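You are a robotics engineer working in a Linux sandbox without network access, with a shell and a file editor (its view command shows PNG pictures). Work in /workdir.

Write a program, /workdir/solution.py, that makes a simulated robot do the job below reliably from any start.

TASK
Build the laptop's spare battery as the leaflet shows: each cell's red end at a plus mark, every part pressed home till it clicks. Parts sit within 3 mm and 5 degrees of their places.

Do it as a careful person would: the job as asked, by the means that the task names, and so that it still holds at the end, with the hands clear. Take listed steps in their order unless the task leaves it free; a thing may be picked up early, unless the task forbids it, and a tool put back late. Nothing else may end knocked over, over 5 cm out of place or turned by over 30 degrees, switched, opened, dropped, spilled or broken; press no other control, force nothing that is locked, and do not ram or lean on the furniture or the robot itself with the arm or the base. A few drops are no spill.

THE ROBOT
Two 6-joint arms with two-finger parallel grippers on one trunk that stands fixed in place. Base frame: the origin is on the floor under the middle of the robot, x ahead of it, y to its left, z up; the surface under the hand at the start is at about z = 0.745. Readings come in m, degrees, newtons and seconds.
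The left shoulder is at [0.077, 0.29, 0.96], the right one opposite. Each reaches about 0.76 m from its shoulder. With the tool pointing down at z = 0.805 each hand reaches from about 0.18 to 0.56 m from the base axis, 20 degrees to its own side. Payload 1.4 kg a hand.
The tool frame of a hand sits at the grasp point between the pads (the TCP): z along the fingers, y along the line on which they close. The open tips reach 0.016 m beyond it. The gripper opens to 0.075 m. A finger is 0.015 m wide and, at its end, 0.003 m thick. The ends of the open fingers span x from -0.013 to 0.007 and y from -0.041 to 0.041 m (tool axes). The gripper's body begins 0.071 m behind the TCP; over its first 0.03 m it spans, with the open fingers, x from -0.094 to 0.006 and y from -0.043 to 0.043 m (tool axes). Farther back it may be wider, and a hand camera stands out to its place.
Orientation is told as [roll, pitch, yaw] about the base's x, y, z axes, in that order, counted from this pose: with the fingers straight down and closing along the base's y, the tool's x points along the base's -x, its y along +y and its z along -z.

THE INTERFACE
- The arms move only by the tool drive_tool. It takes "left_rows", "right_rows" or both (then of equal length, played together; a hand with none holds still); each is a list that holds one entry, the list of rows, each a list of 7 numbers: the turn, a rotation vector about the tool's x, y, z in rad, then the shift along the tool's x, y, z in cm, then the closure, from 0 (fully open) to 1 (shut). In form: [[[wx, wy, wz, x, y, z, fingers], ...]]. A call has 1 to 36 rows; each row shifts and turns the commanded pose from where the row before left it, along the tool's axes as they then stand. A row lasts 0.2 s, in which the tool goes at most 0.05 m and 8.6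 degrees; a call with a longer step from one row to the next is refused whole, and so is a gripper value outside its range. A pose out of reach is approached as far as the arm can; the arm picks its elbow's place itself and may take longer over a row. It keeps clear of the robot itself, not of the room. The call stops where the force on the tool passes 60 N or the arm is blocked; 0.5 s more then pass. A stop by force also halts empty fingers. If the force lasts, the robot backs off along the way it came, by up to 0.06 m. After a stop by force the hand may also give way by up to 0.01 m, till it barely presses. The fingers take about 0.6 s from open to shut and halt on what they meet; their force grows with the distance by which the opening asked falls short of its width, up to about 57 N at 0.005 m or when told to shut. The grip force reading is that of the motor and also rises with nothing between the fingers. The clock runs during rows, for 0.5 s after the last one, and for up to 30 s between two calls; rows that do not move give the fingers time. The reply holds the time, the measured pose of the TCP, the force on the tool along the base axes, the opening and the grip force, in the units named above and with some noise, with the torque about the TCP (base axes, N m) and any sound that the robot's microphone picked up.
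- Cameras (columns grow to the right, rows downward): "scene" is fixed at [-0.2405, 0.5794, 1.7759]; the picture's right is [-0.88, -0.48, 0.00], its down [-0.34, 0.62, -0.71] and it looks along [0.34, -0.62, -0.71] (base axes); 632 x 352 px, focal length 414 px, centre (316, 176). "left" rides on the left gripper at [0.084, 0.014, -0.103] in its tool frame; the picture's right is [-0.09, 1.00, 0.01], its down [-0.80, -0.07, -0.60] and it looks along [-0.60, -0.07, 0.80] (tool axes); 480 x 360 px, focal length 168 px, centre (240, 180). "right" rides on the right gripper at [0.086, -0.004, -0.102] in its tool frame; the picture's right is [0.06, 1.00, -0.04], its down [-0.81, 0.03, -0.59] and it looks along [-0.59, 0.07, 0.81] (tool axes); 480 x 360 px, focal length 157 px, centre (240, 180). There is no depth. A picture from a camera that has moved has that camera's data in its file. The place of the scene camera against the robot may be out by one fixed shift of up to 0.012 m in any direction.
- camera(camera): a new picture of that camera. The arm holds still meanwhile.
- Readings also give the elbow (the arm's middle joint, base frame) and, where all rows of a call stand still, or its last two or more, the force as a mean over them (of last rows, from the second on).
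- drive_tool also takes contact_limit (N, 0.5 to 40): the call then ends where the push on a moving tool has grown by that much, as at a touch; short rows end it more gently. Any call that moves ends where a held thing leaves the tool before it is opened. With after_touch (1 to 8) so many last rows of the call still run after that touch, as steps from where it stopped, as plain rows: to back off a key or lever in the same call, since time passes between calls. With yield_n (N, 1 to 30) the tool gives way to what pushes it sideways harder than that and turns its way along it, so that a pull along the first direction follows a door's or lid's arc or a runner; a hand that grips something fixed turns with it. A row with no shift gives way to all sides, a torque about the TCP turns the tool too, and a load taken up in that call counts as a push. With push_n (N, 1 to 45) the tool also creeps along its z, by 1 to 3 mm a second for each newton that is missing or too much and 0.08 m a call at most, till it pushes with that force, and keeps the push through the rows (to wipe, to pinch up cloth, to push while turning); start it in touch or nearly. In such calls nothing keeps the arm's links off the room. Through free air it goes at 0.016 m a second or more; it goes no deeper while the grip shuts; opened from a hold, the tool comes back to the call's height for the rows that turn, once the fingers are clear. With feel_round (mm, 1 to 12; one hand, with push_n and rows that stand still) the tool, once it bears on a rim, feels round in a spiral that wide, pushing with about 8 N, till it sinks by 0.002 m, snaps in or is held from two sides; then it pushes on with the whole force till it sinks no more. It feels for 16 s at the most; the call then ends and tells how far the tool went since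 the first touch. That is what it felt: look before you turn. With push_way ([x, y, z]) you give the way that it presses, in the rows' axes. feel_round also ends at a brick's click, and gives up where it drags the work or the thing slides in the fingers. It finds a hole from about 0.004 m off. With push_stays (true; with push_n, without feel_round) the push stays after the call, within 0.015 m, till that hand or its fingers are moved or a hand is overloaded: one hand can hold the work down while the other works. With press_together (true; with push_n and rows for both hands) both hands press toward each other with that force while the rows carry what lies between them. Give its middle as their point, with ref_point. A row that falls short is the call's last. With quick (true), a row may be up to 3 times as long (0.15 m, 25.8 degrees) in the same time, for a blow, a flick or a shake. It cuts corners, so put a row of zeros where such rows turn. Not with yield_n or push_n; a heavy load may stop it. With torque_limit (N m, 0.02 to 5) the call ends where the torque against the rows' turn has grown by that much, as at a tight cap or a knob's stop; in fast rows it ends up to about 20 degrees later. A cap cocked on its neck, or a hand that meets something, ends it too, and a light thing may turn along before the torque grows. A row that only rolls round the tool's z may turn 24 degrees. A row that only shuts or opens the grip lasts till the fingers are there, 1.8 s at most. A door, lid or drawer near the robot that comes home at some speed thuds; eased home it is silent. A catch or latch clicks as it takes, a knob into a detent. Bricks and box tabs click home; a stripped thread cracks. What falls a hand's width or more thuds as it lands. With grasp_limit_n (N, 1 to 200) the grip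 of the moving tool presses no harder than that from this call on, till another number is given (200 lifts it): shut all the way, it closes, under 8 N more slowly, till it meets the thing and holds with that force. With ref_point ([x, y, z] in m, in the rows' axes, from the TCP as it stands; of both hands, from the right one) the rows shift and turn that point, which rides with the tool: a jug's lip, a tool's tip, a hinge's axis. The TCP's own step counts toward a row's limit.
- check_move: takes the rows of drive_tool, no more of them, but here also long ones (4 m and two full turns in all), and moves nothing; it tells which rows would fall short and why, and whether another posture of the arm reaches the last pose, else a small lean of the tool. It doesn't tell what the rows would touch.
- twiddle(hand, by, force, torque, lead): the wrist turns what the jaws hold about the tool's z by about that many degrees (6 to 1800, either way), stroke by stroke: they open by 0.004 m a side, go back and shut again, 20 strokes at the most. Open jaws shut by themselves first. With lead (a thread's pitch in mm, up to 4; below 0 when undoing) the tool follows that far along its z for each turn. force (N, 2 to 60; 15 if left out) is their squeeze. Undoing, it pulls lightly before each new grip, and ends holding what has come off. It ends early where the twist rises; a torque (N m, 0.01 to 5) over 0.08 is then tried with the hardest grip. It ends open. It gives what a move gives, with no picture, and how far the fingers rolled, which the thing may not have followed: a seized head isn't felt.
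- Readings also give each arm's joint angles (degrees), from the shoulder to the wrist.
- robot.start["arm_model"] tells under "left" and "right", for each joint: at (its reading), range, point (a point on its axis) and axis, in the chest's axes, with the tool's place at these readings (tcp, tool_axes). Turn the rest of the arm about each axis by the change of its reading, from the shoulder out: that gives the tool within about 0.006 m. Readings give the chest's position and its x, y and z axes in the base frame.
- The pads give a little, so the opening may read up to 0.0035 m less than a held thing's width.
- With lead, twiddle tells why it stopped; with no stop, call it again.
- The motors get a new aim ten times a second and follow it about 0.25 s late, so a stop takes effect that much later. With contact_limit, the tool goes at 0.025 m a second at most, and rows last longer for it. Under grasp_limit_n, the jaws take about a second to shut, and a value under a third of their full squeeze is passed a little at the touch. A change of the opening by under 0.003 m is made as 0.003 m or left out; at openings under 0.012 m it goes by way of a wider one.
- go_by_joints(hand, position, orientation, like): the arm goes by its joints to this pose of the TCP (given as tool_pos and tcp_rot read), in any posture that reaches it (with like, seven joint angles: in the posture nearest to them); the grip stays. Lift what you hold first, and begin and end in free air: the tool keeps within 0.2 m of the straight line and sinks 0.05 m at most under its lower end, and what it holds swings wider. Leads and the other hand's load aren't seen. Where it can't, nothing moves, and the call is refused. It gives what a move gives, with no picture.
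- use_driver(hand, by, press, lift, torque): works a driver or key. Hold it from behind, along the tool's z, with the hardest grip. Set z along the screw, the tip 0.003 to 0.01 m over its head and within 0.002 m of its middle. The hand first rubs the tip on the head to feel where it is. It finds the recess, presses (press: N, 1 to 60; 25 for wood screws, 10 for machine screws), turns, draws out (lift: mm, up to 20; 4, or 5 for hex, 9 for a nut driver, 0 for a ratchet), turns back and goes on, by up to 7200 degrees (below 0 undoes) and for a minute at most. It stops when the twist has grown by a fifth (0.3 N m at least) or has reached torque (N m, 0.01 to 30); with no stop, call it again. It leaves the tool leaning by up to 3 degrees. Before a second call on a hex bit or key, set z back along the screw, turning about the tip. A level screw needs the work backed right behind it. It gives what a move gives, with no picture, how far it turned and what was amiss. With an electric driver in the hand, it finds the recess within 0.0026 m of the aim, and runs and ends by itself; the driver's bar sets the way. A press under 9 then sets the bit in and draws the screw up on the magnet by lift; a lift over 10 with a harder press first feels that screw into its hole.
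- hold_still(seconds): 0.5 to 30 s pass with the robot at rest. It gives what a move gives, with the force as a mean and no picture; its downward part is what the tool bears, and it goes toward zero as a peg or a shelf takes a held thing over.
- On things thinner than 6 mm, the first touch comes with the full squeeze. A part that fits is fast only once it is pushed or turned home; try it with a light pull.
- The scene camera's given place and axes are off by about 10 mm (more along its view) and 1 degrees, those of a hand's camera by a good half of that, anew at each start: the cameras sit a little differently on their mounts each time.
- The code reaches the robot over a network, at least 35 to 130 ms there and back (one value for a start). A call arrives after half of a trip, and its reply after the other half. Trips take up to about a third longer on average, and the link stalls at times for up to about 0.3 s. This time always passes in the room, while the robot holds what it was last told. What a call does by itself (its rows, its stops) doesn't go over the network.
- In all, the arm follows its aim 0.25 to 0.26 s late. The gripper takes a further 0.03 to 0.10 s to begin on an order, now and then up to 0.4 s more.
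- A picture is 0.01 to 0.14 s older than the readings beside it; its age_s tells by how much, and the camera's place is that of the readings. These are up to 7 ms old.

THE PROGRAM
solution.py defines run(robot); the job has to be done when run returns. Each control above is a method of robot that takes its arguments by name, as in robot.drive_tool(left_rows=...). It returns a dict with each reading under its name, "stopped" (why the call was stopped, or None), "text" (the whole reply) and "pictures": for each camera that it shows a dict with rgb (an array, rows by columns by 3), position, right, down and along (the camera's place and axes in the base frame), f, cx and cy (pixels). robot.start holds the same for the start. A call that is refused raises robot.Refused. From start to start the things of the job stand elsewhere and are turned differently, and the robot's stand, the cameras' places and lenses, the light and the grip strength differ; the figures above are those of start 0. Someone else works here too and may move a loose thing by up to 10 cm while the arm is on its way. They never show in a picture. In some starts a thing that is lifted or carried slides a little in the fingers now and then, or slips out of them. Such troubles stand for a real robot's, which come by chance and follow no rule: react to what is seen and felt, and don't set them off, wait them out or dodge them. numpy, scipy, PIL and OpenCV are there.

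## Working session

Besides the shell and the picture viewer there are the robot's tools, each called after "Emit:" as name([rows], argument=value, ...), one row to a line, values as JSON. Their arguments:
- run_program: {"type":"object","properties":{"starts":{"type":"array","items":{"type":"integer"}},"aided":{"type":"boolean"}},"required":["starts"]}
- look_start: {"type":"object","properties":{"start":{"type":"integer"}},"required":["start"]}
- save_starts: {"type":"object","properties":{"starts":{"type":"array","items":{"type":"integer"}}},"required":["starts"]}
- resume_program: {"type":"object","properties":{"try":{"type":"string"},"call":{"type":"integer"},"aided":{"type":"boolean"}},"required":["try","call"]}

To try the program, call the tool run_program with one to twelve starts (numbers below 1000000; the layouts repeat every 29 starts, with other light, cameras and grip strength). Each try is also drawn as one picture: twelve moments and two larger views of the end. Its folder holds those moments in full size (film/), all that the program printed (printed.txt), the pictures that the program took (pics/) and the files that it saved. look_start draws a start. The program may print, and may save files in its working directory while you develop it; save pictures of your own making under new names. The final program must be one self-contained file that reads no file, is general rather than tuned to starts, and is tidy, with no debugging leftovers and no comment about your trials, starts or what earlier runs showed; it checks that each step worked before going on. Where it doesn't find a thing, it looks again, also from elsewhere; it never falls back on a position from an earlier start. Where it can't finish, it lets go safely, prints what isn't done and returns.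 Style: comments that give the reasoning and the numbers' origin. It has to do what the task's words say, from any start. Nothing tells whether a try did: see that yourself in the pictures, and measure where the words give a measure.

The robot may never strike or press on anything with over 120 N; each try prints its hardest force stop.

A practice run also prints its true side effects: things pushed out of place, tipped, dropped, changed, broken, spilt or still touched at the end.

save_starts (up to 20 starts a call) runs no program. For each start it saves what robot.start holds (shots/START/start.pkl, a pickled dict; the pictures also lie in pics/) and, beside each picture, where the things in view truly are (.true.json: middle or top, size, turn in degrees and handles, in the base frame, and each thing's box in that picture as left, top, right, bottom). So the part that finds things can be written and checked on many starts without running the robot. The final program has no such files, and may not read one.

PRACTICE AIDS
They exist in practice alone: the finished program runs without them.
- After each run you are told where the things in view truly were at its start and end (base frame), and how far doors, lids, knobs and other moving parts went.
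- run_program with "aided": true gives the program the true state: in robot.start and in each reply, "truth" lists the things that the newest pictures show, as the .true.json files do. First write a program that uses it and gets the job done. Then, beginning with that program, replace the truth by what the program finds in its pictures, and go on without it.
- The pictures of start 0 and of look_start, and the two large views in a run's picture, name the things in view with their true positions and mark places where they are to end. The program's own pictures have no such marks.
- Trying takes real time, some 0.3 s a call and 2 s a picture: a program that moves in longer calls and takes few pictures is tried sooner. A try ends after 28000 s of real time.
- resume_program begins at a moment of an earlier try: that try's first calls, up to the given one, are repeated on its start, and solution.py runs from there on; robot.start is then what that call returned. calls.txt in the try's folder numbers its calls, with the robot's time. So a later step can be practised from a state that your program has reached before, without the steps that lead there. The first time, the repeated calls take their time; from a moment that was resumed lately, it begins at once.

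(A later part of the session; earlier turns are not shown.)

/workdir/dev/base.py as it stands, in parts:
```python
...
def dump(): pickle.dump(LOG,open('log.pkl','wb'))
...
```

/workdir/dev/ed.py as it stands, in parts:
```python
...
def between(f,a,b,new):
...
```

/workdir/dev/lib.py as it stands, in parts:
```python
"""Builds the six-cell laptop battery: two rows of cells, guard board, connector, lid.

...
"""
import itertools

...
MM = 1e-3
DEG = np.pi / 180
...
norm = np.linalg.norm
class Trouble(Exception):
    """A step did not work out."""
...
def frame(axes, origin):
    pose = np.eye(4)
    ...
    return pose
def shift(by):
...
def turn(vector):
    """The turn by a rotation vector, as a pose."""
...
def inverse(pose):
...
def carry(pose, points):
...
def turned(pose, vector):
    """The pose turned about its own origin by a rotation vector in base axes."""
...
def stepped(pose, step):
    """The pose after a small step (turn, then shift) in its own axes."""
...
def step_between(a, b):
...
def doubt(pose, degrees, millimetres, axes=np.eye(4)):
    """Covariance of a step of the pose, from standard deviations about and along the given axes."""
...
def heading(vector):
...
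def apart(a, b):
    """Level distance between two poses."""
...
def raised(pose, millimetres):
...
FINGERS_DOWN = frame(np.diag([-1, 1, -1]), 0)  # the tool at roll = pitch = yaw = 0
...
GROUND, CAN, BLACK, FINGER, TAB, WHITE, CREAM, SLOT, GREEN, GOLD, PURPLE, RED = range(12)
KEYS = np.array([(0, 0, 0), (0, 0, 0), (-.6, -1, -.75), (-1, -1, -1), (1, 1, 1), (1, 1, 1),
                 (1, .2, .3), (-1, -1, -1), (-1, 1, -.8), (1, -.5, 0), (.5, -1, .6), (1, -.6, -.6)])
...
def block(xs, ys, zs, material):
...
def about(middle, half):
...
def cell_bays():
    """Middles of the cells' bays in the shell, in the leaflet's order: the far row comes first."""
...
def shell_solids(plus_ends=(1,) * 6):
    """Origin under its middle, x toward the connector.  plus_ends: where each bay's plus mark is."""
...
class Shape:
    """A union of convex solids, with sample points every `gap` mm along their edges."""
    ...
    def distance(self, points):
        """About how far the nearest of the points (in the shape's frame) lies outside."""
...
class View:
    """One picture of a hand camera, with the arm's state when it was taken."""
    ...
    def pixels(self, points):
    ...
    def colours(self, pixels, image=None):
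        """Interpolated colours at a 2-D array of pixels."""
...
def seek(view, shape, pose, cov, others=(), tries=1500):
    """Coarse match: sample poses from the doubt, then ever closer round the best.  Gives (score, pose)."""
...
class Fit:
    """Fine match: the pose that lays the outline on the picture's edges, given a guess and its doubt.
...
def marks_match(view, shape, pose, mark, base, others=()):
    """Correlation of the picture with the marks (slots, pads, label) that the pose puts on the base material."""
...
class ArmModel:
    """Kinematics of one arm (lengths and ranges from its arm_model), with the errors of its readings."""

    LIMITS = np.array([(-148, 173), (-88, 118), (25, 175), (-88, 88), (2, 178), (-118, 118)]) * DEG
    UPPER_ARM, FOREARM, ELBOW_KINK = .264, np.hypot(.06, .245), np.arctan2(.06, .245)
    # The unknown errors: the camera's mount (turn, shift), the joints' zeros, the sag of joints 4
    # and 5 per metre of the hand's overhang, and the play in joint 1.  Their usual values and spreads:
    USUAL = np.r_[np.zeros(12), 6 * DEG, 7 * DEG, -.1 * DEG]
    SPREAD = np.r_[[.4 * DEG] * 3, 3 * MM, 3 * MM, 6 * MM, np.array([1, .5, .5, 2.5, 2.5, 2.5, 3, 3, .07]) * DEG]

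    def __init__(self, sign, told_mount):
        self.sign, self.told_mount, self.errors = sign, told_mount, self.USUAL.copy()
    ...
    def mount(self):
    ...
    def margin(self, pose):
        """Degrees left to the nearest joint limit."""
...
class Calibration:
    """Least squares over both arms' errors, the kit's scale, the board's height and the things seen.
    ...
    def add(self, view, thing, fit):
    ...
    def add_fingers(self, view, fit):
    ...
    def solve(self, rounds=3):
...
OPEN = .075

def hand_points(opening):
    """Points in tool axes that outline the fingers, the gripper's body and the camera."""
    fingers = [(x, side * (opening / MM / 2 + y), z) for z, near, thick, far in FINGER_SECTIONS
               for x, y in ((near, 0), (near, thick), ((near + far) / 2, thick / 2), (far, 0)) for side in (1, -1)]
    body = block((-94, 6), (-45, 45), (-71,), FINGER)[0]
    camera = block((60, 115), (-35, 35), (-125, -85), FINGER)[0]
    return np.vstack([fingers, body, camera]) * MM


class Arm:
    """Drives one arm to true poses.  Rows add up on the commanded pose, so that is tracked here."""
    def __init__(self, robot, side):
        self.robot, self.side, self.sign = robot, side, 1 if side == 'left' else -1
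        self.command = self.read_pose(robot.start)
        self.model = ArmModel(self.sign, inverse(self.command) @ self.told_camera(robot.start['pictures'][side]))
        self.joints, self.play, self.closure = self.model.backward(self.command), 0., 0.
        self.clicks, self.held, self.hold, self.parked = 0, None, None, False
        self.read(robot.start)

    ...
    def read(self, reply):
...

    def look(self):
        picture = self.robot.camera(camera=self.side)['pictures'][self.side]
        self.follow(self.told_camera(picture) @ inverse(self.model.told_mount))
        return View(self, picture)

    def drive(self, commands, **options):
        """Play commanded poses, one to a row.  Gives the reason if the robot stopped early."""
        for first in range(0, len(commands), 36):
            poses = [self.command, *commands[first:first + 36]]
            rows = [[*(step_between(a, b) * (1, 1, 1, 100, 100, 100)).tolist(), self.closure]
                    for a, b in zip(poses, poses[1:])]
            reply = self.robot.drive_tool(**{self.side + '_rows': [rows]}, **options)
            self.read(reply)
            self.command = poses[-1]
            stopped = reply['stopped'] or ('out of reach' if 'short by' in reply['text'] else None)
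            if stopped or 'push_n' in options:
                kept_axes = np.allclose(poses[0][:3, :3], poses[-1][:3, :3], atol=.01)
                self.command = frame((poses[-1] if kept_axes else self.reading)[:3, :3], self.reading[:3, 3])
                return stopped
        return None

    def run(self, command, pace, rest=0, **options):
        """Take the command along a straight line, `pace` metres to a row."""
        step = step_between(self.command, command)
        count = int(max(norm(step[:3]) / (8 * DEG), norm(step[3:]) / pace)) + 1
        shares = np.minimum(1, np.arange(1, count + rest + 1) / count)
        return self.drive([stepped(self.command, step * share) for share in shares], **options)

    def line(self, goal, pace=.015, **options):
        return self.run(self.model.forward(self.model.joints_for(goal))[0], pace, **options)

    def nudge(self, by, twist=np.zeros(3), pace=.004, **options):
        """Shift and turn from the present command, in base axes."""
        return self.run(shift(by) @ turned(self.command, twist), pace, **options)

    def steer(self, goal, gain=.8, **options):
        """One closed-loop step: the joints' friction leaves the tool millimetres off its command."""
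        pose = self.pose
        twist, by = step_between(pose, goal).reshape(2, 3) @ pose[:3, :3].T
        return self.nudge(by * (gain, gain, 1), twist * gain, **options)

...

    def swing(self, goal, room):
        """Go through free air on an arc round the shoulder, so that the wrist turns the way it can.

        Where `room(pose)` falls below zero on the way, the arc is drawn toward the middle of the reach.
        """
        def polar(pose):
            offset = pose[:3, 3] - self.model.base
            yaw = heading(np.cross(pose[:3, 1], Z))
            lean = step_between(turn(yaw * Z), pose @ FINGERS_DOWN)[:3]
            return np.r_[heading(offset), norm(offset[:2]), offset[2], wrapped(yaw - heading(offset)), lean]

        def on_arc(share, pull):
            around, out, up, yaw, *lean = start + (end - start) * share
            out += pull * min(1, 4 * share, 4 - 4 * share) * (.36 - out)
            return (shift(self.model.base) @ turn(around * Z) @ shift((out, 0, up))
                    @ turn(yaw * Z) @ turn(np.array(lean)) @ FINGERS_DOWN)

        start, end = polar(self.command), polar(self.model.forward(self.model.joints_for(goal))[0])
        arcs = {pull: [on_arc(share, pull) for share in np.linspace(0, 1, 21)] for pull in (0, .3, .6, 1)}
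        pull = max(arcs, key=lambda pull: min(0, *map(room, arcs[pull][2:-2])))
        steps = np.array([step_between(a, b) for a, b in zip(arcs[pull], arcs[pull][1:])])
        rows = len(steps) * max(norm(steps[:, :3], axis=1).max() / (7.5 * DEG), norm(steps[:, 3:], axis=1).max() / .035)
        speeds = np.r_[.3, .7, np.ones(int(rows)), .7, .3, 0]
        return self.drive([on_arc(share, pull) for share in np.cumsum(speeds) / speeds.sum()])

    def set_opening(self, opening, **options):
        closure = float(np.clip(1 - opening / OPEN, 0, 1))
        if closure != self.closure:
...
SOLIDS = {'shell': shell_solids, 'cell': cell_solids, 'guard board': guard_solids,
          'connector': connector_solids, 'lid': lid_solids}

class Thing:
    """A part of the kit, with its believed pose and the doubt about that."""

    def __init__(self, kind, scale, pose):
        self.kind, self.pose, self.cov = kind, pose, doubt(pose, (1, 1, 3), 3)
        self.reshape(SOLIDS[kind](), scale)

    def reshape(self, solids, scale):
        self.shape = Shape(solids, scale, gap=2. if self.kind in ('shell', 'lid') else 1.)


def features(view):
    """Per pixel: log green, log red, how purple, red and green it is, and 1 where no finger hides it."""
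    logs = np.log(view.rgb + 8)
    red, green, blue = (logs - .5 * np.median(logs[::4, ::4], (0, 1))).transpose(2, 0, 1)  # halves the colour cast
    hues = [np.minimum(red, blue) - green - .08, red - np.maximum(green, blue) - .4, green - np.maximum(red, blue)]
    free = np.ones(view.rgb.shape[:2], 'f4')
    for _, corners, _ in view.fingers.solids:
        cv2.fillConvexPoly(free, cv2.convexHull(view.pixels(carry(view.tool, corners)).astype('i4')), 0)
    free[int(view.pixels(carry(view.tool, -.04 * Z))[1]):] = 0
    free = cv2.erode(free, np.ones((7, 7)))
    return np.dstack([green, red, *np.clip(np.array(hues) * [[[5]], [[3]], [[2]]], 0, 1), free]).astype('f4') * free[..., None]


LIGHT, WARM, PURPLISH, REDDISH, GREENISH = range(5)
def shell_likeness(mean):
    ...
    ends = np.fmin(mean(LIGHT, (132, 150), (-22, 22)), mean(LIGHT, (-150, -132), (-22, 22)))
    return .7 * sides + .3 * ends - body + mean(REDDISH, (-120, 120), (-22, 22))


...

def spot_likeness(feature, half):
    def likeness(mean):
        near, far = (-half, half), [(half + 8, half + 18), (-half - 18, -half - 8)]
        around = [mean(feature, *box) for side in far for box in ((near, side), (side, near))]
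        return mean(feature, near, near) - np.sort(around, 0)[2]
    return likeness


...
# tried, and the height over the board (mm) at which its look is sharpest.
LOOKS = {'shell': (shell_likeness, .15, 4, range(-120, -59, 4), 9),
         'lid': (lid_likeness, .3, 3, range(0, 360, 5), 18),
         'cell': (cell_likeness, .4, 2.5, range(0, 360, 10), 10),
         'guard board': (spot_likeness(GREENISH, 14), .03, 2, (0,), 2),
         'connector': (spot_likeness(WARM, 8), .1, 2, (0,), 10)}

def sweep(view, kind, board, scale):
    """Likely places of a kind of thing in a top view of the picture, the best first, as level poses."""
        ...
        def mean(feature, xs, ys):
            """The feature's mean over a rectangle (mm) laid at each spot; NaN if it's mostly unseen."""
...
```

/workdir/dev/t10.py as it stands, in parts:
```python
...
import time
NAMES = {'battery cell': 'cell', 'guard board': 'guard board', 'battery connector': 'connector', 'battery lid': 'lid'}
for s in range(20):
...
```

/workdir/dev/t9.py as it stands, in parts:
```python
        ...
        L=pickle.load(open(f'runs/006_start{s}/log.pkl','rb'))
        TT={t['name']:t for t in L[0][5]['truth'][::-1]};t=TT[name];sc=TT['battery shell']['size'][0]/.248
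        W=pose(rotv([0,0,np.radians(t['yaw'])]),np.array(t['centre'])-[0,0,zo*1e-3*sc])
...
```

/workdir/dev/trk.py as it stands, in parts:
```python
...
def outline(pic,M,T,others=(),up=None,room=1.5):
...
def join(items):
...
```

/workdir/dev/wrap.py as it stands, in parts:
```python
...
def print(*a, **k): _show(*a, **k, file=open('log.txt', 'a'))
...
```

View /workdir/v/a.png

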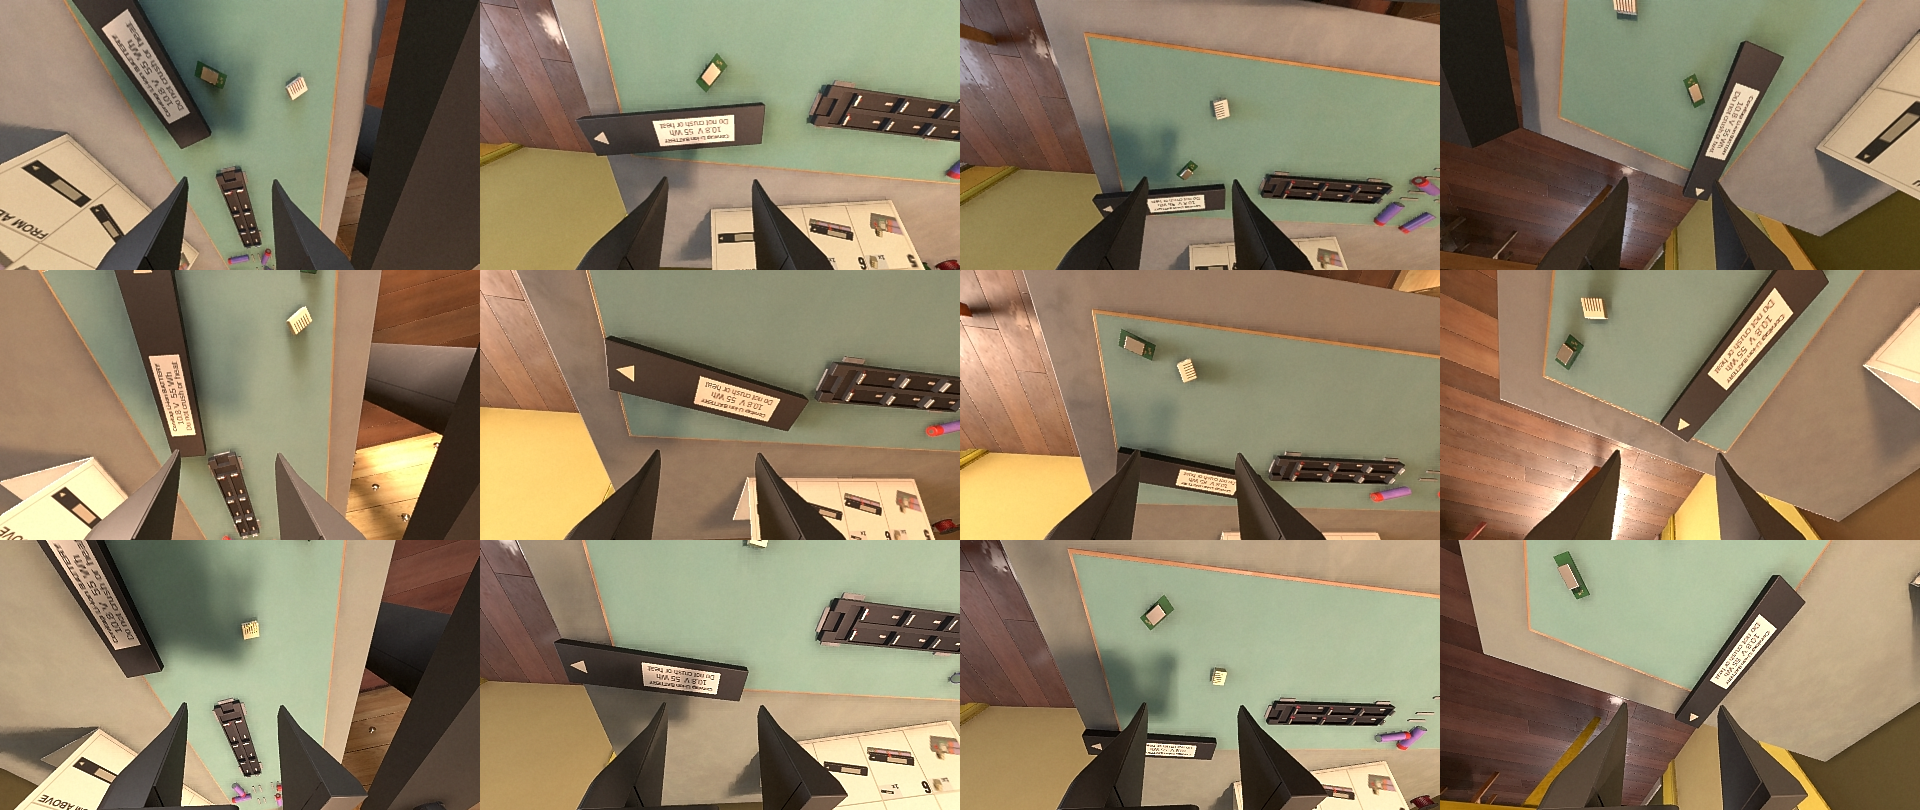

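```bash
cd /workdir && python3 - <<'E'
from dev.ed import *
sub('src/40_model.py','(25, 175)','(35, 175)')
sub('src/60_find.py',"""def spot_likeness(feature, half):
    def likeness(mean):
        near, far = (-half, half), [(half + 8, half + 18), (-half - 18, -half - 8)]
        around = [mean(feature, *box) for side in far for box in ((near, side), (side, near))]
        return mean(feature, near, near) - np.sort(around, 0)[2]
""","""def spot_likeness(feature, half, away):
    def likeness(mean):
        near = -half, half
        around = [mean(feature, *box) for far in (about(away, 4), about(-away, 4)) for box in ((near, far), (far, near))]
        return mean(feature, near, near) - np.fmax.reduce(around)
""","spot_likeness(GREENISH, 14), .03","spot_likeness(GREENISH, 3, 19), .1","spot_likeness(WARM, 8), .1","spot_likeness(WARM, 7, 24), .1","[[3]], [[2]]]","[[3]], [[1.5]]]",
"range(-120, -59, 4)","range(0, 180, 4)","+ mean(REDDISH, (-120, 120), (-22, 22))","+ sum(mean(hue, (-120, 120), (-22, 22)) for hue in (REDDISH, PURPLISH))")
between('src/60_find.py','class Thing','def features','''# The marks that tell which way round each kind lies, and the material that they are on.
MARKS = {'shell': (RED, BLACK), 'cell': (RED, PURPLE), 'guard board': (GOLD, GREEN),
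         'connector': (SLOT, CREAM), 'lid': (WHITE, BLACK)}
# The directions in each part that can point up when it lies at rest; on its side, the guard
# board leans on the edge of its can.
UPS = {'cell': [Z], 'lid': [Z], 'connector': [Z, X, -X, Y, -Y, -Z],
       'guard board': [Z, .974 * X - .225 * Z, -.974 * X - .225 * Z, -Z]}


class Thing:
    """A part of the kit, with its believed pose and the doubt about that."""

    def __init__(self, kind, shape, pose, cov=None):
        self.kind, self.shape, self.pose = kind, shape, pose
        self.cov = doubt(pose, (1, 1, 3), 3) if cov is None else cov

    def resting(self, up, place, yaw):
        """Its pose when it lies on a level surface at the place, with that direction up."""
        side = X if abs(up[1]) > .5 else Y
        pose = turn(yaw * Z) @ frame([np.cross(side, up), side, up], 0)
        return shift(place - Z * carry(pose, self.shape.points)[:, 2].min()) @ pose


''')
between('src/50_arm.py','    def drive','    def run','''    def drive(self, commands, **options):
        """Play commanded poses, one to a row."""
        for first in range(0, len(commands), 36):
            poses = [self.command, *commands[first:first + 36]]
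            rows = [[*(step_between(a, b) * (1, 1, 1, 100, 100, 100)).tolist(), self.closure]
                    for a, b in zip(poses, poses[1:])]
            reply = self.robot.drive_tool(**{self.side + '_rows': [rows]}, **options)
            self.read(reply)
            self.command = poses[-1]
            if 'push_n' in options:
                self.command = frame(self.command[:3, :3], self.reading[:3, 3])
            elif reply['stopped'] or 'short by' in reply['text']:
                self.command = self.reading
                raise Trouble(reply['stopped'] or f'the {self.side} arm could not reach')

''')
between('src/50_arm.py','    def steer','    def swing','''    def steer(self, goal):
        """One closed-loop step, never upward.  The joints move in jerks of about 1 mm, hence the low gain."""
        pose = self.pose
        twist, by = step_between(pose, goal).reshape(2, 3) @ pose[:3, :3].T
        self.nudge(by * (.6, .6, by[2] < 0), twist * .6)

    def descend(self, goal, heights):
        """Come down on the goal in steps; going one way, the joints stay on one side of their friction."""
        for height in heights:
            self.steer(raised(goal, height))

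    def settle(self, goal, within):
        """Steer until the tool is no more than `within` mm beside the goal, and about as low."""
        for _ in range(8):
            if apart(self.pose, goal) > within * MM or self.pose[2, 3] > goal[2, 3] + MM:
                self.steer(goal)

    def push(self, newtons, **options):
        self.drive([self.command] * 10, push_n=newtons, push_way=(-self.pose[2, :3]).tolist(), **options)

    def withdraw(self, millimetres):
        """Rise until the tool has truly risen: the joints give about 8 mm before they turn back."""
        top = self.pose[2, 3] + millimetres * MM
        for _ in range(12):
            if top - self.pose[2, 3] > 2 * MM:
                self.nudge(Z * max(top - self.pose[2, 3], 4 * MM), pace=.008)

''')
sub('src/50_arm.py','return self.drive([stepped','self.drive([stepped','return self.run(self.model','self.run(self.model','return self.run(shift','self.run(shift',
'''        return self.drive([on_arc(share, pull) for share in np.cumsum(speeds) / speeds.sum()])
''','''        self.drive([on_arc(share, pull) for share in np.cumsum(speeds) / speeds.sum()])
        if norm((self.reading - self.command)[:3, 3]) > 6 * MM:  # a push leaves the command at an unknown depth
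            self.command = frame(self.command[:3, :3], self.reading[:3, 3])
''')
E
rm src/70_job.py
cat > src/70_bench.py <<'E'
# ---------------------------------------------------------------- looking round the bench

class Bench:
    """What is known of the things on the bench, and how the arms move over it and look at it."""

    def __init__(self, robot):
        self.arms = Arm(robot, 'left'), Arm(robot, 'right')
        self.calibration = Calibration([arm.model for arm in self.arms])
        self.things, self.seated, self.shell, self.plus_ends = [], [], None, (1,) * 6
        self.jig = shift([.44, 0, self.board]) @ turn(-90 * DEG * Z)  # straight ahead, till the shell is seen

    @property
    def board(self):
        return self.calibration.board

    @property
    def unit(self):
        """The length of a millimetre of the shapes."""
        return self.calibration.scale * MM

    def shape_of(self, kind):
        solids = SOLIDS[kind]()
        if kind == 'shell':
            solids = shell_solids(self.plus_ends)
            solids += [(carry(seat, corners) / self.unit, material)
                       for thing, seat in self.seated for _, corners, material in thing.shape.solids]
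        return Shape(solids, self.calibration.scale, gap=2. if kind in ('shell', 'lid') else 1.)

    def loose(self, kind):
        return [thing for thing in self.things if thing.kind == kind]

    def besides(self, thing):
        """The known things other than this one or an earlier sighting of it."""
        return [other for other in self.things
                if other.kind != thing.kind or thing.kind == 'cell' and apart(other.pose, thing.pose) > 14 * MM]

    def others(self, thing):
        return [(other.shape, other.pose) for other in self.besides(thing)]

    def learn(self, thing):
        self.things = [*self.besides(thing), thing]
        if thing.kind == 'shell':
            self.shell = thing

    # ---- moving over the bench

    def room(self, arm, pose):
        """Above zero where the arm reaches the pose with its hand and load clear of trunk and leaflet."""
        ahead = arm.outline(pose)[:, 0]
        return min(arm.model.margin(pose) - 3, (ahead.min() - .15) * 200, (self.jig[0, 3] + .19 - ahead.max()) * 200)

    def height(self, arm, pose):
        """Millimetres from the board up to the hand and its load."""
        return (arm.outline(pose)[:, 2].min() - self.board) / MM

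    def cross(self, arm, goal):
        """Go by way of 50 mm over the board; nothing on it is higher than 35 mm."""
        rise, sink = (max(0, 50 - self.height(arm, pose)) for pose in (arm.pose, goal))
        if rise > 5:
            arm.withdraw(rise)
        arm.swing(raised(goal, sink), lambda pose: self.room(arm, pose))
        if sink > 0:
            arm.steer(goal)

    def park(self, arm):
        if not arm.parked:
            self.cross(arm, shift([.3, .46 * arm.sign, 1.]) @ FINGERS_DOWN)
            arm.parked = True

    def travel(self, arm, goal):
        self.park(self.arms[arm is self.arms[0]])
        arm.parked = False
        self.cross(arm, goal)

    def look_at(self, arm, target, distance, yaw, lean=(0, 0)):
        """A view with the target in the free upper half of the picture, from as near to the wish as may be."""
        outward = heading(target - arm.model.base)
        changes = itertools.product(range(-20, 50, 5), range(-180, 180, 10))
        for pitch, spin in sorted(changes, key=lambda change: abs(change[0]) + .6 * abs(change[1])):
            pose = (turn(outward * Z) @ turn(-pitch * DEG * Y) @ turn((arm.sign * yaw + spin) * DEG * Z)
                    @ turn(np.r_[lean, 0] * (arm.sign, 1, 1) * DEG) @ FINGERS_DOWN)
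            pose[:3, 3] = target - carry(pose, arm.model.mount[:3, 3] + distance * np.array([-.28, 0, .96]))
            if self.room(arm, pose) > 0 and self.height(arm, pose) > 36:
                self.travel(arm, pose)
                return arm.look()
        raise Trouble('there is no place to look from')

    # ---- recognising things

    def match(self, view, thing, cov):
        others = self.others(thing)
        fit = Fit(view, thing.shape, thing.pose, cov, others, seek(view, thing.shape, thing.pose, cov, others)[1])
        fit.marks = marks_match(view, thing.shape, fit.pose, *MARKS[thing.kind], others)
        return fit

    def watch(self, view, thing, degrees=.3, millimetres=.6):
        """Refine a thing's pose, which may have drifted by about that much.  Tells whether it is still there."""
        fit = self.match(view, thing, thing.cov + doubt(thing.pose, degrees, millimetres))
        note(' watch', view.n, thing.kind, fit.share, fit.marks, step_between(thing.pose, fit.pose) / U)
        if fit.share > .55:
            thing.pose, thing.cov = fit.pose, fit.cov
        return fit.share > .55

    def places(self, view, kind):
        """Likely places on or near the board (0.8 by 0.3 m) that no known part takes up."""
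        taken = [(thing.shape, self.shell.pose @ seat) for thing, seat in self.seated if kind != 'shell']
        taken += [(thing.shape, thing.pose) for thing in self.things if thing.kind not in (kind, 'shell')]
        return [place for place in sweep(view, kind, self.board, self.calibration.scale)
                if (abs(carry(inverse(self.jig), place[:3, 3]) + .04 * Y)[:2] < (.5, .23)).all()
                and all(shape.distance(carry(inverse(pose), [place[:3, 3]])) > 3 * MM for shape, pose in taken)]

    def census(self, view, kind):
        """Note the shell, the lid or the cells in the view.  Tells whether there were any."""
        shape, found = self.shape_of(kind), []
        for place, half_turns in itertools.product(self.places(view, kind)[:8 if kind == 'cell' else 4], (0, 1)):
            guess = frame(place[:3, :3], [*place[:2, 3], self.board - shape.low[2]]) @ turn(np.pi * half_turns * Z)
            cov = doubt(guess, 3, (6, 6, 12)) if kind == 'shell' else doubt(guess, (.3, 2, 5), (5, 4, 4), guess)
            fit = self.match(view, Thing(kind, shape, guess), cov)
            note(' census', view.n, kind, fit.share, fit.marks, fit.pose[:3, 3] / MM)
            if fit.share > .62 and fit.marks > (.6 if kind != 'shell' else -1 if self.seated else .2):
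                found.append(fit)
        for fit in sorted(found, key=lambda fit: fit.share + fit.marks):
            self.learn(Thing(kind, shape, fit.pose, fit.cov))
        return bool(found)

    def identify(self, arm, kind, place):
        """Look closely at a small part from side after side, till one pose explains the pictures best."""
        sample = Thing(kind, self.shape_of(kind), place)
        for count, yaw in enumerate((20, -70, 110, -25, 65), 1):
            view = self.look_at(arm, place[:3, 3], .165, yaw)
            if count == 1:
                near = [other for other in self.places(view, kind) if apart(other, place) < 25 * MM]
                spot = np.r_[np.mean([other[:2, 3] for other in near[:2] or [place]], 0), self.board]
                poses = [sample.resting(up, spot, angle * DEG) for up in UPS[kind] for angle in range(0, 360, 30)]
                merits = {Thing(kind, sample.shape, pose, doubt(pose, (2, 2, 10), (6, 6, 5))): 0 for pose in poses}
            for rival in merits:
                fit = self.match(view, rival, rival.cov + doubt(rival.pose, .5, 1.5))
                rival.pose, rival.cov = fit.pose, fit.cov
                merits[rival] += fit.share + fit.marks
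            ranked = []
            for rival in sorted(merits, key=merits.get, reverse=True):
                if all(norm(step_between(rival.pose, other.pose)[:3]) > 20 * DEG for other in ranked):
                    ranked.append(rival)
            merits = {rival: merits[rival] for rival in ranked[:12]}
            best, second = merits[ranked[0]], merits[ranked[1]]
            note(' identify', view.n, kind, np.array(list(merits.values()))[:4] * 10, ranked[0].pose[2, :3], ranked[0].pose[:3, 3] / MM)
            if best < .6 * count:
                break
            if count > 1 and best > .75 * count + .4 and best > second + .35:
                self.learn(ranked[0])
                return True
        return False

    def lookouts(self, side):
        """Targets and yaws whose views together cover the board's left (1) or right (-1) half."""
        return [(carry(self.jig, (-x * side, y, 0)), yaw)
                for x, y, yaw in ((.28, -.1, 0), (.28, .04, 0), (.34, -.03, 70), (.2, -.06, -50))]

    def search(self, kind, near):
        """Look for a loose thing of the kind: round the given point first, then all over the board."""
        near = np.r_[near[:2], self.board]
        lookouts = sorted(self.lookouts(1) + self.lookouts(-1), key=lambda lookout: norm(lookout[0] - near))
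        for target, yaw in [(near, 20), (near - .09 * X, 20), (near + .09 * X, 20), *lookouts]:
            arm = next((arm for arm in self.arms if arm.held), self.arms[int(target[1] < 0)])
            view = self.look_at(arm, target, .3, yaw)
            if kind in ('guard board', 'connector'):
                if any(self.identify(arm, kind, place) for place in self.places(view, kind)[:2]):
                    return
            elif self.census(view, kind):
                return
        raise Trouble(f'no {kind} was found')

    # ---- calibrating

    def sight(self, view, thing, degrees, millimetres):
        """Add a view of a thing at rest to the calibration.  Tells whether it was there."""
        fit = self.match(view, thing, doubt(thing.pose, degrees, millimetres))
        note(' sight', view.n, thing.kind, fit.share, fit.marks)
        if fit.share > .55:
            self.calibration.add(view, thing, fit)
        return fit.share > .55

    def measure_fingers(self, views):
        """The fingers stay put in the picture, so the brighter values of many views show them on a clean ground."""
        view = copy.copy(views[-1])
        view.rgb = np.percentile([other.rgb for other in views], 75, axis=0).astype('f4')
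        shape, view.fingers = view.fingers, Shape([block((0, 2), (0, 2), (-300, -302), FINGER)])
        cov = doubt(view.tool, .4, (3, 3, 6), view.camera)
        fit = Fit(view, shape, view.tool, cov, first=seek(view, shape, view.tool, cov, tries=4000)[1])
        note('fingers', fit.share, step_between(view.tool, fit.pose)[3:] / MM)
        self.calibration.add_fingers(view, fit)

    def calibrate(self, arm):
        """View the shell from postures that differ in every joint, then the parts on the arm's own side."""
        views = []
        for yaw, distance, *lean in ((35, .29, 0, 0), (60, .2, 0, -15), (100, .2, 15, 0), (70, .18, -15, -20),
                                     (20, .18, 20, 15), (-20, .21, -20, -25), (-50, .17, 0, 0), (-95, .19, 15, 10),
                                     (-55, .19, 0, -30)):
            view = self.look_at(arm, self.shell.pose[:3, 3], distance, yaw, lean)
            if not self.sight(view, self.shell, *((2, 6) if views else (3, 16))) and self.census(view, 'shell'):
                self.sight(view, self.shell, 1, 2)
            self.calibration.solve(2)
            views.append(view)
        self.measure_fingers(views)
        self.calibration.solve()
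        kind = 'cell' if arm.sign > 0 else 'lid'
        views = [self.look_at(arm, target, .28, yaw) for target, yaw in self.lookouts(arm.sign)[::-1]]
        for view in views:
            self.census(view, kind)
        for view, thing in itertools.product(views, self.loose(kind)):
            self.sight(view, thing, 2, 4)
        self.calibration.solve(4)
        note(arm.side, arm.model.errors / np.r_[[DEG] * 3, [MM] * 3, [DEG] * 9], self.calibration.scale * 100, self.board / MM, self.shell.pose[2, 3] / MM)

    def read_plus_marks(self):
        """In each bay the plus mark is the redder one of the two."""
        spots = np.array([[(x + 24 * way, y, 2.4) for way in (1, -1)] for x, y in cell_bays()]) * self.unit
        redness = sum(np.log(view.colours(view.pixels(carry(thing.pose, spots))) + 15) @ KEYS[RED]
                      for view, thing, _, _ in self.calibration.sightings if thing.kind == 'shell')
        note('plus', redness[:, 0] - redness[:, 1])
        self.plus_ends = np.where(redness[:, 0] > redness[:, 1], 1, -1)

    def survey(self):
        self.search('shell', self.jig[:3, 3])
        self.jig = self.shell.pose
        for arm in self.arms:
            self.calibrate(arm)
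        self.read_plus_marks()
        for thing in self.things:
            thing.shape = self.shape_of(thing.kind)


E
cat > src/80_job.py <<'E'
# ---------------------------------------------------------------- the job

TIP = 16 * MM  # from the TCP to the fingertips
STEEPEST = 37  # degrees of tilt at which the gripper's body or its camera comes down to the tips' level

# Grips on each kind: the part's axis along which the fingers close, its width there, the point
# between the pads and how far the tips reach beyond it (mm).
GRIPS = {'cell': [(Y, 18.2, 0 * Z, 2.5)], 'lid': [(Y, 55.3, 1 * Z, 4)],
         'guard board': [(Y, 19.6, 2.5 * Z, 2.5), (X, 12, 3 * Z, 2.5)],
         'connector': [(Y, 22, 2.5 * Z, 1.5), (X, 14.3, 2.5 * Z, 1.5), (Z, 17.7, 0 * Z, 1)]}
# Heights over its seat (mm) at which each kind first meets the shell, and at which it rests on its catch.
ENTRY = {'cell': 15, 'guard board': 11, 'connector': 9, 'lid': 7}
CATCH = {'cell': 6, 'guard board': 2, 'connector': 3, 'lid': 2}


class Grip:
    def __init__(self, arm, axis, width, middle, depth, tilt):
        self.arm, self.width = arm, width
        down = -X if axis[2] else -Z
        upright = frame(np.c_[np.cross(axis, down), axis, down], middle)
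        self.tool = upright @ turn(tilt * DEG * Y) @ shift((depth - TIP) * Z)  # in the part's frame

    def tool_at(self, pose, roll=0):
        """The tool's pose on a part at that pose, with the hand leaning sideways by `roll` degrees."""
        return turned(pose, roll * DEG * np.cross((pose @ self.tool)[:3, 1], -Z)) @ self.tool


def tilt_of(tool):
    """Degrees by which the tool is pitched from the vertical about the line on which it closes."""
    return np.arctan2(tool[2, 0], -tool[2, 2]) / DEG


def release_pose(thing, spot, hold):
    """The tool's pose for setting a thing down, and by how many degrees the thing has to tip over from there."""
    tool = spot @ inverse(hold)
    excess = tilt_of(tool) - np.clip(tilt_of(tool), 2 - STEEPEST, STEEPEST - 2)
    pose = turned(spot, -excess * DEG * tool[:3, 1])
    lowest = [carry(each, thing.shape.points)[:, 2].min() for each in (spot, pose)]
    return shift(Z * (lowest[0] - lowest[1])) @ pose @ inverse(hold), abs(excess)


class Job(Bench):

    def seats(self):
        """The kinds and their seats in the shell, in the leaflet's order."""
        seats = [('cell', (x, y, 11.5), way) for (x, y), way in zip(cell_bays(), self.plus_ends)]
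        seats += [('guard board', (95.8, 0, 13), 1), ('connector', (115.2, 0, 11.2), 1), ('lid', (0, 0, 14), 1)]
        return [(kind, frame(np.diag([way, way, 1]), np.multiply(at, self.unit))) for kind, at, way in seats]

    # ---- planning

    def grips(self, thing):
        tilts = range(-180, 180, 12) if len(UPS[thing.kind]) > 1 else range(-30, 31, 10)
        return [Grip(arm, axis * way, width * self.unit, middle * self.unit, depth * self.unit, tilt)
                for axis, width, middle, depth in GRIPS[thing.kind]
                for arm, way, tilt in itertools.product(self.arms, (1, -1), tilts)]

    def clearance(self, thing, tool, opening):
        """Millimetres from the hand to the nearest other thing."""
        points = carry(tool, hand_points(opening))
        return min((shape.distance(carry(inverse(pose), points)) / MM for shape, pose in self.others(thing)
                    if apart(pose, tool) < shape.high[0] + .16), default=99)

    def effort(self, thing, grip, tool):
        """The cost of having the tool there: upright, well within reach and with room round the fingers is best."""
        if abs(tilt_of(tool)) > STEEPEST or abs(tool[2, 1]) > .4:
            return np.inf
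        if min(self.room(grip.arm, tool), self.room(grip.arm, raised(tool, 50))) < 0:
            return np.inf
        clear = self.clearance(thing, tool, grip.width + 4 * MM)
        if clear < -1:
            return np.inf
        return (tilt_of(tool) / 15)**2 + 10 * abs(tool[2, 1]) + 10 / (clear + 2) + 10 / grip.arm.model.margin(tool)

    def best_roll(self, thing, grip, pose, rolls):
        """(cost, roll) with the first of the sideways leans that works."""
        costs = ((self.effort(thing, grip, grip.tool_at(pose, roll)), roll) for roll in rolls)
        return next((item for item in costs if item[0] < np.inf), (np.inf, 0))

    def free_places(self, thing):
        """Places for setting a thing down, on the bare strip of the board between the jig and the robot."""
        places = [np.r_[carry(self.jig, (x, y, 0))[:2], self.board]
                  for y in (-.105, -.14) for x in (0, .08, -.07, .16, .24)]
        points = [place + 10 * MM * Z for place in places]
        gaps = [min(shape.distance(carry(inverse(pose), [point])) for shape, pose in self.others(thing)) for point in points]
        return [place for place, gap in zip(places, gaps) if gap > min(.055, max(gaps) - MM)]

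    def spots(self, thing, up):
        for place, yaw in itertools.product(self.free_places(thing)[:5], range(0, 360, 30)):
            spot = thing.resting(up, place, heading(self.jig[:3, 0]) + yaw * DEG)
            points = carry(spot, thing.shape.points[::5])
            if all(shape.distance(carry(inverse(pose), points)) > 12 * MM for shape, pose in self.others(thing)):
                yield spot

    def release_effort(self, thing, grip, spot):
        tool, tipping = release_pose(thing, spot, inverse(grip.tool))
        if tipping > {'guard board': 36, 'connector': 24}.get(thing.kind, 0):  # they fall back from 54 and 39 degrees
            return np.inf
        return self.effort(thing, grip, tool) + tipping / 10

    def direct_plans(self, thing, seat):
        """For each grip: (cost of picking, roll there, cost at the seat, roll there)."""
        rolls = (0, 10, -10, 20, -20)
        return {grip: self.best_roll(thing, grip, thing.pose, rolls)
                + self.best_roll(thing, grip, self.shell.pose @ seat, rolls[:3 if thing.kind == 'cell' else 1])
                for grip in self.grips(thing)}

    def plan(self, thing, seat):
        """The next move toward the seat: (grip, roll in picking, roll at the seat, spot on the board or None).

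        A thing goes by way of the board when it has to be turned over, turned round or handed on.
        """
        direct = self.direct_plans(thing, seat)
        plans = [(pick + put, grip, roll, last_roll, None) for grip, (pick, roll, put, last_roll) in direct.items()]
        firsts, seconds = ([grip for grip in direct if direct[grip][n] < np.inf] for n in (0, 2))
        least = sum(min(costs[n] for costs in direct.values()) for n in (0, 2))
        if not min(plan[0] for plan in plans) < least + 7:
            for up in UPS[thing.kind]:
                for spot in self.spots(thing, up) if up[2] == 1 or up[2] > thing.pose[2, 2] + .5 else ():
                    rest = 100 if up[2] < 1 else min((self.effort(thing, grip, grip.tool_at(spot)) + direct[grip][2]
                                                      for grip in seconds), default=np.inf)
                    plans += [(direct[grip][0] + self.release_effort(thing, grip, spot) + 6 + min(rest, 50) * (2 - up[2]),
                               grip, direct[grip][1], 0, spot) for grip in firsts]
        cost, *plan = min(plans, key=lambda plan: plan[0])
        note('PLAN', thing.kind, cost, least, plan[0].arm.side, plan[0].tool[:3, 1], tilt_of(plan[0].tool_at(thing.pose)), plan[1], plan[2], plan[3] is not None)
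        if cost == np.inf:
            raise Trouble(f'no hand can take the {thing.kind} where it lies')
        return plan

    # ---- handling

    def confirm(self, view, thing, degrees=.3, millimetres=.6):
        """Like watch, but a thing that has gone is forgotten, so that it will be searched for."""
        if not self.watch(view, thing, degrees, millimetres) and not self.watch(view, thing, 4, 5):
            self.forget(thing)
            raise Trouble(f'the {thing.kind} is not where it was')

    def forget(self, thing):
        self.things.remove(thing)
        self.lost = thing

    def watch_held(self, arm):
        """Measure how the thing sits in the fingers; it may have slid or swung between the pads."""
        view, thing = arm.look(), arm.held
        still = self.match(view, thing, thing.cov + doubt(thing.pose, .2, .2))
        slid = self.match(view, thing, thing.cov + doubt(thing.pose, (1, 7, 1), (4, .5, 2), view.tool))
        change = abs(step_between(still.pose, slid.pose))
        far = change[:3].max() > 3 * DEG or change[3:].max() > 2 * MM
        fit = slid if slid.share > still.share + (0 if far else .08) else still
        note(' held', view.n, still.share, slid.share, fit is slid, step_between(thing.pose, still.pose) / U, step_between(thing.pose, slid.pose) / U)
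        if fit.share < .4:
            raise Trouble(f'the {thing.kind} is not seen in the fingers')
        thing.pose, thing.cov, arm.hold = fit.pose, fit.cov, inverse(view.tool) @ fit.pose
        return view

    def pick(self, thing, grip, roll):
        arm = grip.arm
        slack = next((slack for slack in (14, 9) if self.clearance(thing, grip.tool_at(thing.pose, roll), grip.width + slack * MM) > 2), 5)
        arm.set_opening(grip.width + slack * MM)
        self.travel(arm, raised(grip.tool_at(thing.pose, roll), 50))
        self.confirm(arm.look(), thing, (.5, .5, 3), (3, 3, 1))
        arm.descend(grip.tool_at(thing.pose, roll), (30, 20))
        self.confirm(arm.look(), thing)
        note('  z', (thing.pose[2, 3] - self.board) / self.unit)
        goal = grip.tool_at(thing.pose, roll)
        arm.descend(goal, (12,))
        arm.settle(raised(goal, 12), slack / 6)
        arm.descend(goal, (5, 1))
        arm.settle(goal, 1.5)
        for _ in range(3):
            arm.set_opening(0, grasp_limit_n=40)
            note(' grip', arm.opening / MM, grip.width / MM, step_between(goal, arm.pose) / U)
            if arm.opening < grip.width + 1.5 * MM:
                break
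            arm.set_opening(grip.width + slack * MM)  # the tips met a rail beside the thing: try a little higher
            arm.creep_up(1.5)
        if not -3.5 * MM < arm.opening - grip.width < 1.5 * MM:  # the pads give by up to 3.5 mm
            arm.set_opening(grip.width + slack * MM)
            self.forget(thing)
            raise Trouble(f'the fingers did not close on the {thing.kind}')
        # The pads centre the thing and square it; along them it stays as it lay.
        miss = step_between(arm.pose, goal) * (0, 1, 0, 1, 0, 1)
        arm.held, arm.grip, arm.hold = thing, grip, stepped(np.eye(4), miss) @ inverse(grip.tool)
        thing.cov = doubt(arm.hold, (.7, 2, .7), (1.5, .6, .6))
        arm.withdraw(45)
        self.watch_held(arm)

    def release(self, arm, slack):
        thing = arm.held
        thing.pose, arm.held = arm.pose @ arm.hold, None
        thing.cov = doubt(thing.pose, 2, 1.5)
        arm.set_opening(arm.grip.width + slack * MM)
        arm.withdraw(22)

    def set_down(self, arm, spot):
        thing = arm.held
        tool, tipping = release_pose(thing, spot, arm.hold)
        self.travel(arm, raised(tool, 25))
        arm.descend(tool, (10, 4, 1))
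        arm.settle(tool, 3)
        self.release(arm, 12)
        thing.pose, thing.cov = spot, doubt(spot, (.5, .5, 4), (4, 4, 1))
        if tipping:  # see how it has come to lie
            self.forget(thing)

    def find_seat(self, arm, view, degrees, millimetres):
        if not self.watch(view, self.shell, degrees, millimetres) and not self.watch(view, self.shell, 2, 5):
            self.lost = self.shell
            raise Trouble('the shell is not where it was')

    def insert(self, arm, seat, roll):
        """Lower the held thing into its pocket, till it rests on its catch, and let go."""
        def goal():
            return turned(self.shell.pose @ seat, roll * DEG * np.cross(arm.grip.tool_at(self.shell.pose @ seat)[:3, 1], -Z)) @ shift(bias) @ inverse(arm.hold)

        def offset():
            return step_between(self.shell.pose @ seat, arm.pose @ arm.hold)

        thing, bias = arm.held, np.zeros(3)
        entry, catch = ENTRY[thing.kind], CATCH[thing.kind]
        aside = -self.shell.pose[:3, 1] * (.075 if thing.kind == 'lid' else 0)  # from right above, the lid hides the shell
        self.travel(arm, shift(aside) @ raised(goal(), entry + 24))
        self.find_seat(arm, self.watch_held(arm), .5, 2)
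        if thing.kind == 'lid':
            arm.line(raised(goal(), entry + 24))
        for attempt in range(4):
            arm.descend(goal(), (entry + 14, entry + 7))
            view = self.watch_held(arm)
            if thing.kind != 'lid':
                self.find_seat(arm, view, .3, .6)
            arm.settle(raised(goal(), entry + 2.5), .5)
            note('  over', offset() / U, tell(self, thing, seat))
            if thing.kind == 'cell':
                arm.descend(goal(), (entry - 2, entry - 5))
                self.watch_held(arm)
                note('  in', offset() / U, tell(self, thing, seat))
                if abs(offset()[1]) < 3 * DEG:
                    arm.descend(goal(), (catch + 1,))
                    break
                bias[0] += .7 * MM * np.sign(offset()[1])
            else:
                arm.descend(goal(), np.arange(entry - 1, catch - 1, -2.5))
                note('  in', offset() / U, arm.force, tell(self, thing, seat))
                arm.push(5)
                note('  p5', offset() / U, arm.force, tell(self, thing, seat))
                if offset()[5] > (catch + 1) * MM:
                    arm.push(9, feel_round=3)
                    note('  felt', offset() / U, arm.force, tell(self, thing, seat))
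                if offset()[5] < (catch + 1.5) * MM:
                    break
            arm.withdraw(16)
        else:
            raise Trouble(f'the {thing.kind} did not go into its pocket')
        self.release(arm, 5)

    def lies_in(self, thing, seat):
        """Whether the thing lies square in its pocket, on its catch or below."""
        local = inverse(self.shell.pose @ seat) @ thing.pose
        note('  lies', thing.kind, step_between(np.eye(4), local) / U, tell(self, thing, seat)) if norm(local[:3, 3]) < .03 else 0
        return (local[0, 0] > np.cos(5 * DEG) and (thing.kind == 'cell' or local[2, 2] > np.cos(7 * DEG))
                and norm(local[:2, 3]) < 3 * MM and local[2, 3] < (CATCH[thing.kind] + 3) * MM)

    def press(self, thing, seat):
        """Press on the thing's top with the fingertips, harder and harder, till it clicks."""
        def cost(grip):
            tool = grip.tool_at(self.shell.pose @ seat)
            return self.effort(thing, grip, tool) + norm(step_between(grip.arm.pose, tool)[:3]) / 2 + grip.arm.parked

        width = {'cell': 6, 'lid': 30}.get(thing.kind, 9) * MM
        grip = min((Grip(arm, way * Y, width, thing.shape.high[2] * Z, 0, tilt)
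                    for arm, way, tilt in itertools.product(self.arms, (1, -1), range(-30, 31, 10))), key=cost)
        arm, catch = grip.arm, CATCH[thing.kind]
        self.travel(arm, raised(grip.tool_at(self.shell.pose @ seat), 28))
        view = arm.look()
        if thing.kind != 'lid':
            self.find_seat(arm, view, .5, 2)
        self.confirm(view, thing, 2, 2)
        if not self.lies_in(thing, seat):
            raise Trouble(f'the {thing.kind} lies askew')
        arm.set_opening(width)
        arm.descend(grip.tool_at(self.shell.pose @ seat), (catch + 10, catch + 4))
        arm.settle(raised(grip.tool_at(self.shell.pose @ seat), catch + 3), 1)
        for newtons in (8, 16, 26, 36, 45):
            arm.push(newtons)
            note('  press', newtons, arm.force, step_between(grip.tool_at(self.shell.pose @ seat), arm.pose) / U, tell(self, thing, seat))
            if self.clicked():
                break
        arm.withdraw(28)
        arm.set_opening(.035)
        view = arm.look()
        if thing.kind != 'lid':
            self.find_seat(arm, view, .5, 1.5)
        thing.pose = self.shell.pose @ seat
        self.confirm(view, thing, 2, 2)
        if not self.lies_in(thing, seat) or not self.clicked():
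            raise Trouble(f'the {thing.kind} did not click home')

    def clicked(self):
        return any(arm.clicks for arm in self.arms)

    def put_away(self, arm):
        """Set down what the hand holds, wherever that is easiest."""
        thing = arm.held
        if thing and arm.opening < arm.grip.width - 5 * MM:
            thing.pose, arm.held = arm.pose @ arm.hold, None
            self.forget(thing)
        elif thing:
            spots = [spot for up in UPS[thing.kind] for spot in self.spots(thing, up)]
            self.set_down(arm, min(spots, key=lambda spot: self.release_effort(thing, arm.grip, spot)))

    def advance(self, kind, seat):
        """One move toward having a part of that kind in the seat.  Tells whether it is home."""
        for arm in self.arms:
            self.put_away(arm)
        if self.lost:
            lost, self.lost = self.lost, None
            self.search(lost.kind, lost.pose[:3, 3])
        if not self.loose(kind):
            self.search(kind, self.lookouts(1 if kind == 'cell' else -1)[0][0])
        things = [thing for thing in self.loose(kind) if apart(thing.pose, self.shell.pose @ seat) < .03] or self.loose(kind)
        thing = things[0] if len(things) == 1 else min(things, key=lambda thing: min(
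            pick + put for pick, _, put, _ in self.direct_plans(thing, seat).values()))
        if not self.lies_in(thing, seat):
            grip, roll, last_roll, spot = self.plan(thing, seat)
            self.pick(thing, grip, roll)
            if spot is not None:
                self.set_down(grip.arm, spot)
                return False
            self.insert(grip.arm, seat, last_roll)
        self.press(thing, seat)
        self.things.remove(thing)
        self.seated.append((thing, seat))
        self.shell.shape = self.shape_of('shell')
        return True

    def install(self, kind, seat):
        for arm in self.arms:
            arm.clicks = 0
        self.lost, failures = None, []
        for _ in range(6):
            try:
                if self.advance(kind, seat):
                    return
            except Trouble as trouble:
                note('TROUBLE', trouble)
                failures.append(str(trouble))
        raise Trouble('; '.join(dict.fromkeys(failures)))


def run(robot):
    job = Job(robot)
    job.survey()
    for kind, seat in job.seats():
        note('=====', kind, checkpoint(job))
        job.install(kind, seat)
    for arm in job.arms:
        job.park(arm)
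E
python3 - <<'E'
from dev.ed import *
sub('src/10_geometry.py','import itertools','import copy\nimport itertools')
sub('src/50_arm.py','self.clicks, self.held, self.hold, self.parked = 0, None, None, False','self.clicks, self.parked = 0, False\n        self.held = self.grip = self.hold = None  # the thing in the fingers, the grip on it, its pose in tool axes',
'''    def look(self):''','''    def outline(self, pose):
        """Points round the hand and its load, with the tool at that pose."""
        load = carry(self.hold, self.held.shape.corners) if self.held else np.zeros((0, 3))
        return carry(pose, np.vstack([hand_points(OPEN), load]))

    def look(self):''',
'''        return View(self, picture)''','''        if self.held:
            self.held.pose = self.pose @ self.hold
        return View(self, picture)''',
'''    def swing(''','''    def creep_up(self, millimetres):
        top = self.pose[2, 3] + millimetres * MM
        for _ in range(12):
            if self.pose[2, 3] < top:
                self.nudge(1.5 * MM * Z)

    def swing(''',
'def hand_points','@functools.lru_cache(64)\ndef hand_points',
'block((-94, 6), (-45, 45), (-71,)','block((-94, -44, 6), (-45, -15, 15, 45), (-71,)','block((60, 115), (-35, 35)','block((60, 115), (-35, 0, 35)')
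sub('src/10_geometry.py','import itertools','import functools\nimport itertools')
E
cat > dev/aid.py <<'E'


# ======== aided helpers
import pickle
NAMES = {'battery cell': 'cell', 'guard board': 'guard board', 'battery connector': 'connector', 'battery lid': 'lid', 'battery shell': 'shell'}
U = np.repeat([DEG, MM], 3)
ROBOT = None
def note(*a):
    print(*[np.array2string(x.round(1) + 0., separator=' ') if isinstance(x, np.ndarray) else round(float(x), 2) if isinstance(x, (float, np.floating)) else x for x in a])
def true_of(kind, near):
    T = [t for t in ROBOT.last.get('truth', []) if NAMES.get(t['name']) == kind]
    return min(T, key=lambda t: norm(np.array(t['centre']) - near[:3, 3])) if T else None
def tell(job, thing, local):
    sh = ROBOT and true_of('shell', job.shell.pose)
    if not sh: return ''
    W = shift(np.array(sh['centre']) - Z * 8.75 * job.unit) @ turn(sh['yaw'] * DEG * Z) @ local
    t = true_of(thing.kind, W)
    if not t: return ''
    return 'TRUE %s yaw %d tilt %d sh %d %d' % ((carry(inverse(W), t['centre']) / MM).round(1), t['yaw'] - sh['yaw'], t['tilt'], sh['centre'][2] * 1000, sh['tilt'])
def checkpoint(job):
    s = job.calibration.sightings; job.calibration.sightings = []
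    for a in job.arms: a.robot = None
    pickle.dump(job, open('state%d.pkl' % ROBOT.n, 'wb'))
    for a in job.arms: a.robot = ROBOT
    job.calibration.sightings = s
    return 'call %d t %d' % (ROBOT.n, ROBOT.last.get('time', 0))
E
cat > dev/build.sh <<'E'
#!/bin/bash
# usage: build.sh [extra files...]  -> lib.py and solution.py (dev build)
cd /workdir
cat src/*.py dev/aid.py > dev/lib.py
cat src/*.py dev/aid.py "$@" dev/wrap.py > solution.py
python3 -m py_compile solution.py
E
dev/build.sh; ls runs/01[123]*/*.pkl; grep -n "state\|pickle.load" dev/x1.py
```

```text
runs/011_start0/log.pkl
runs/012_start0/log.pkl
runs/013_start0/log.pkl
```

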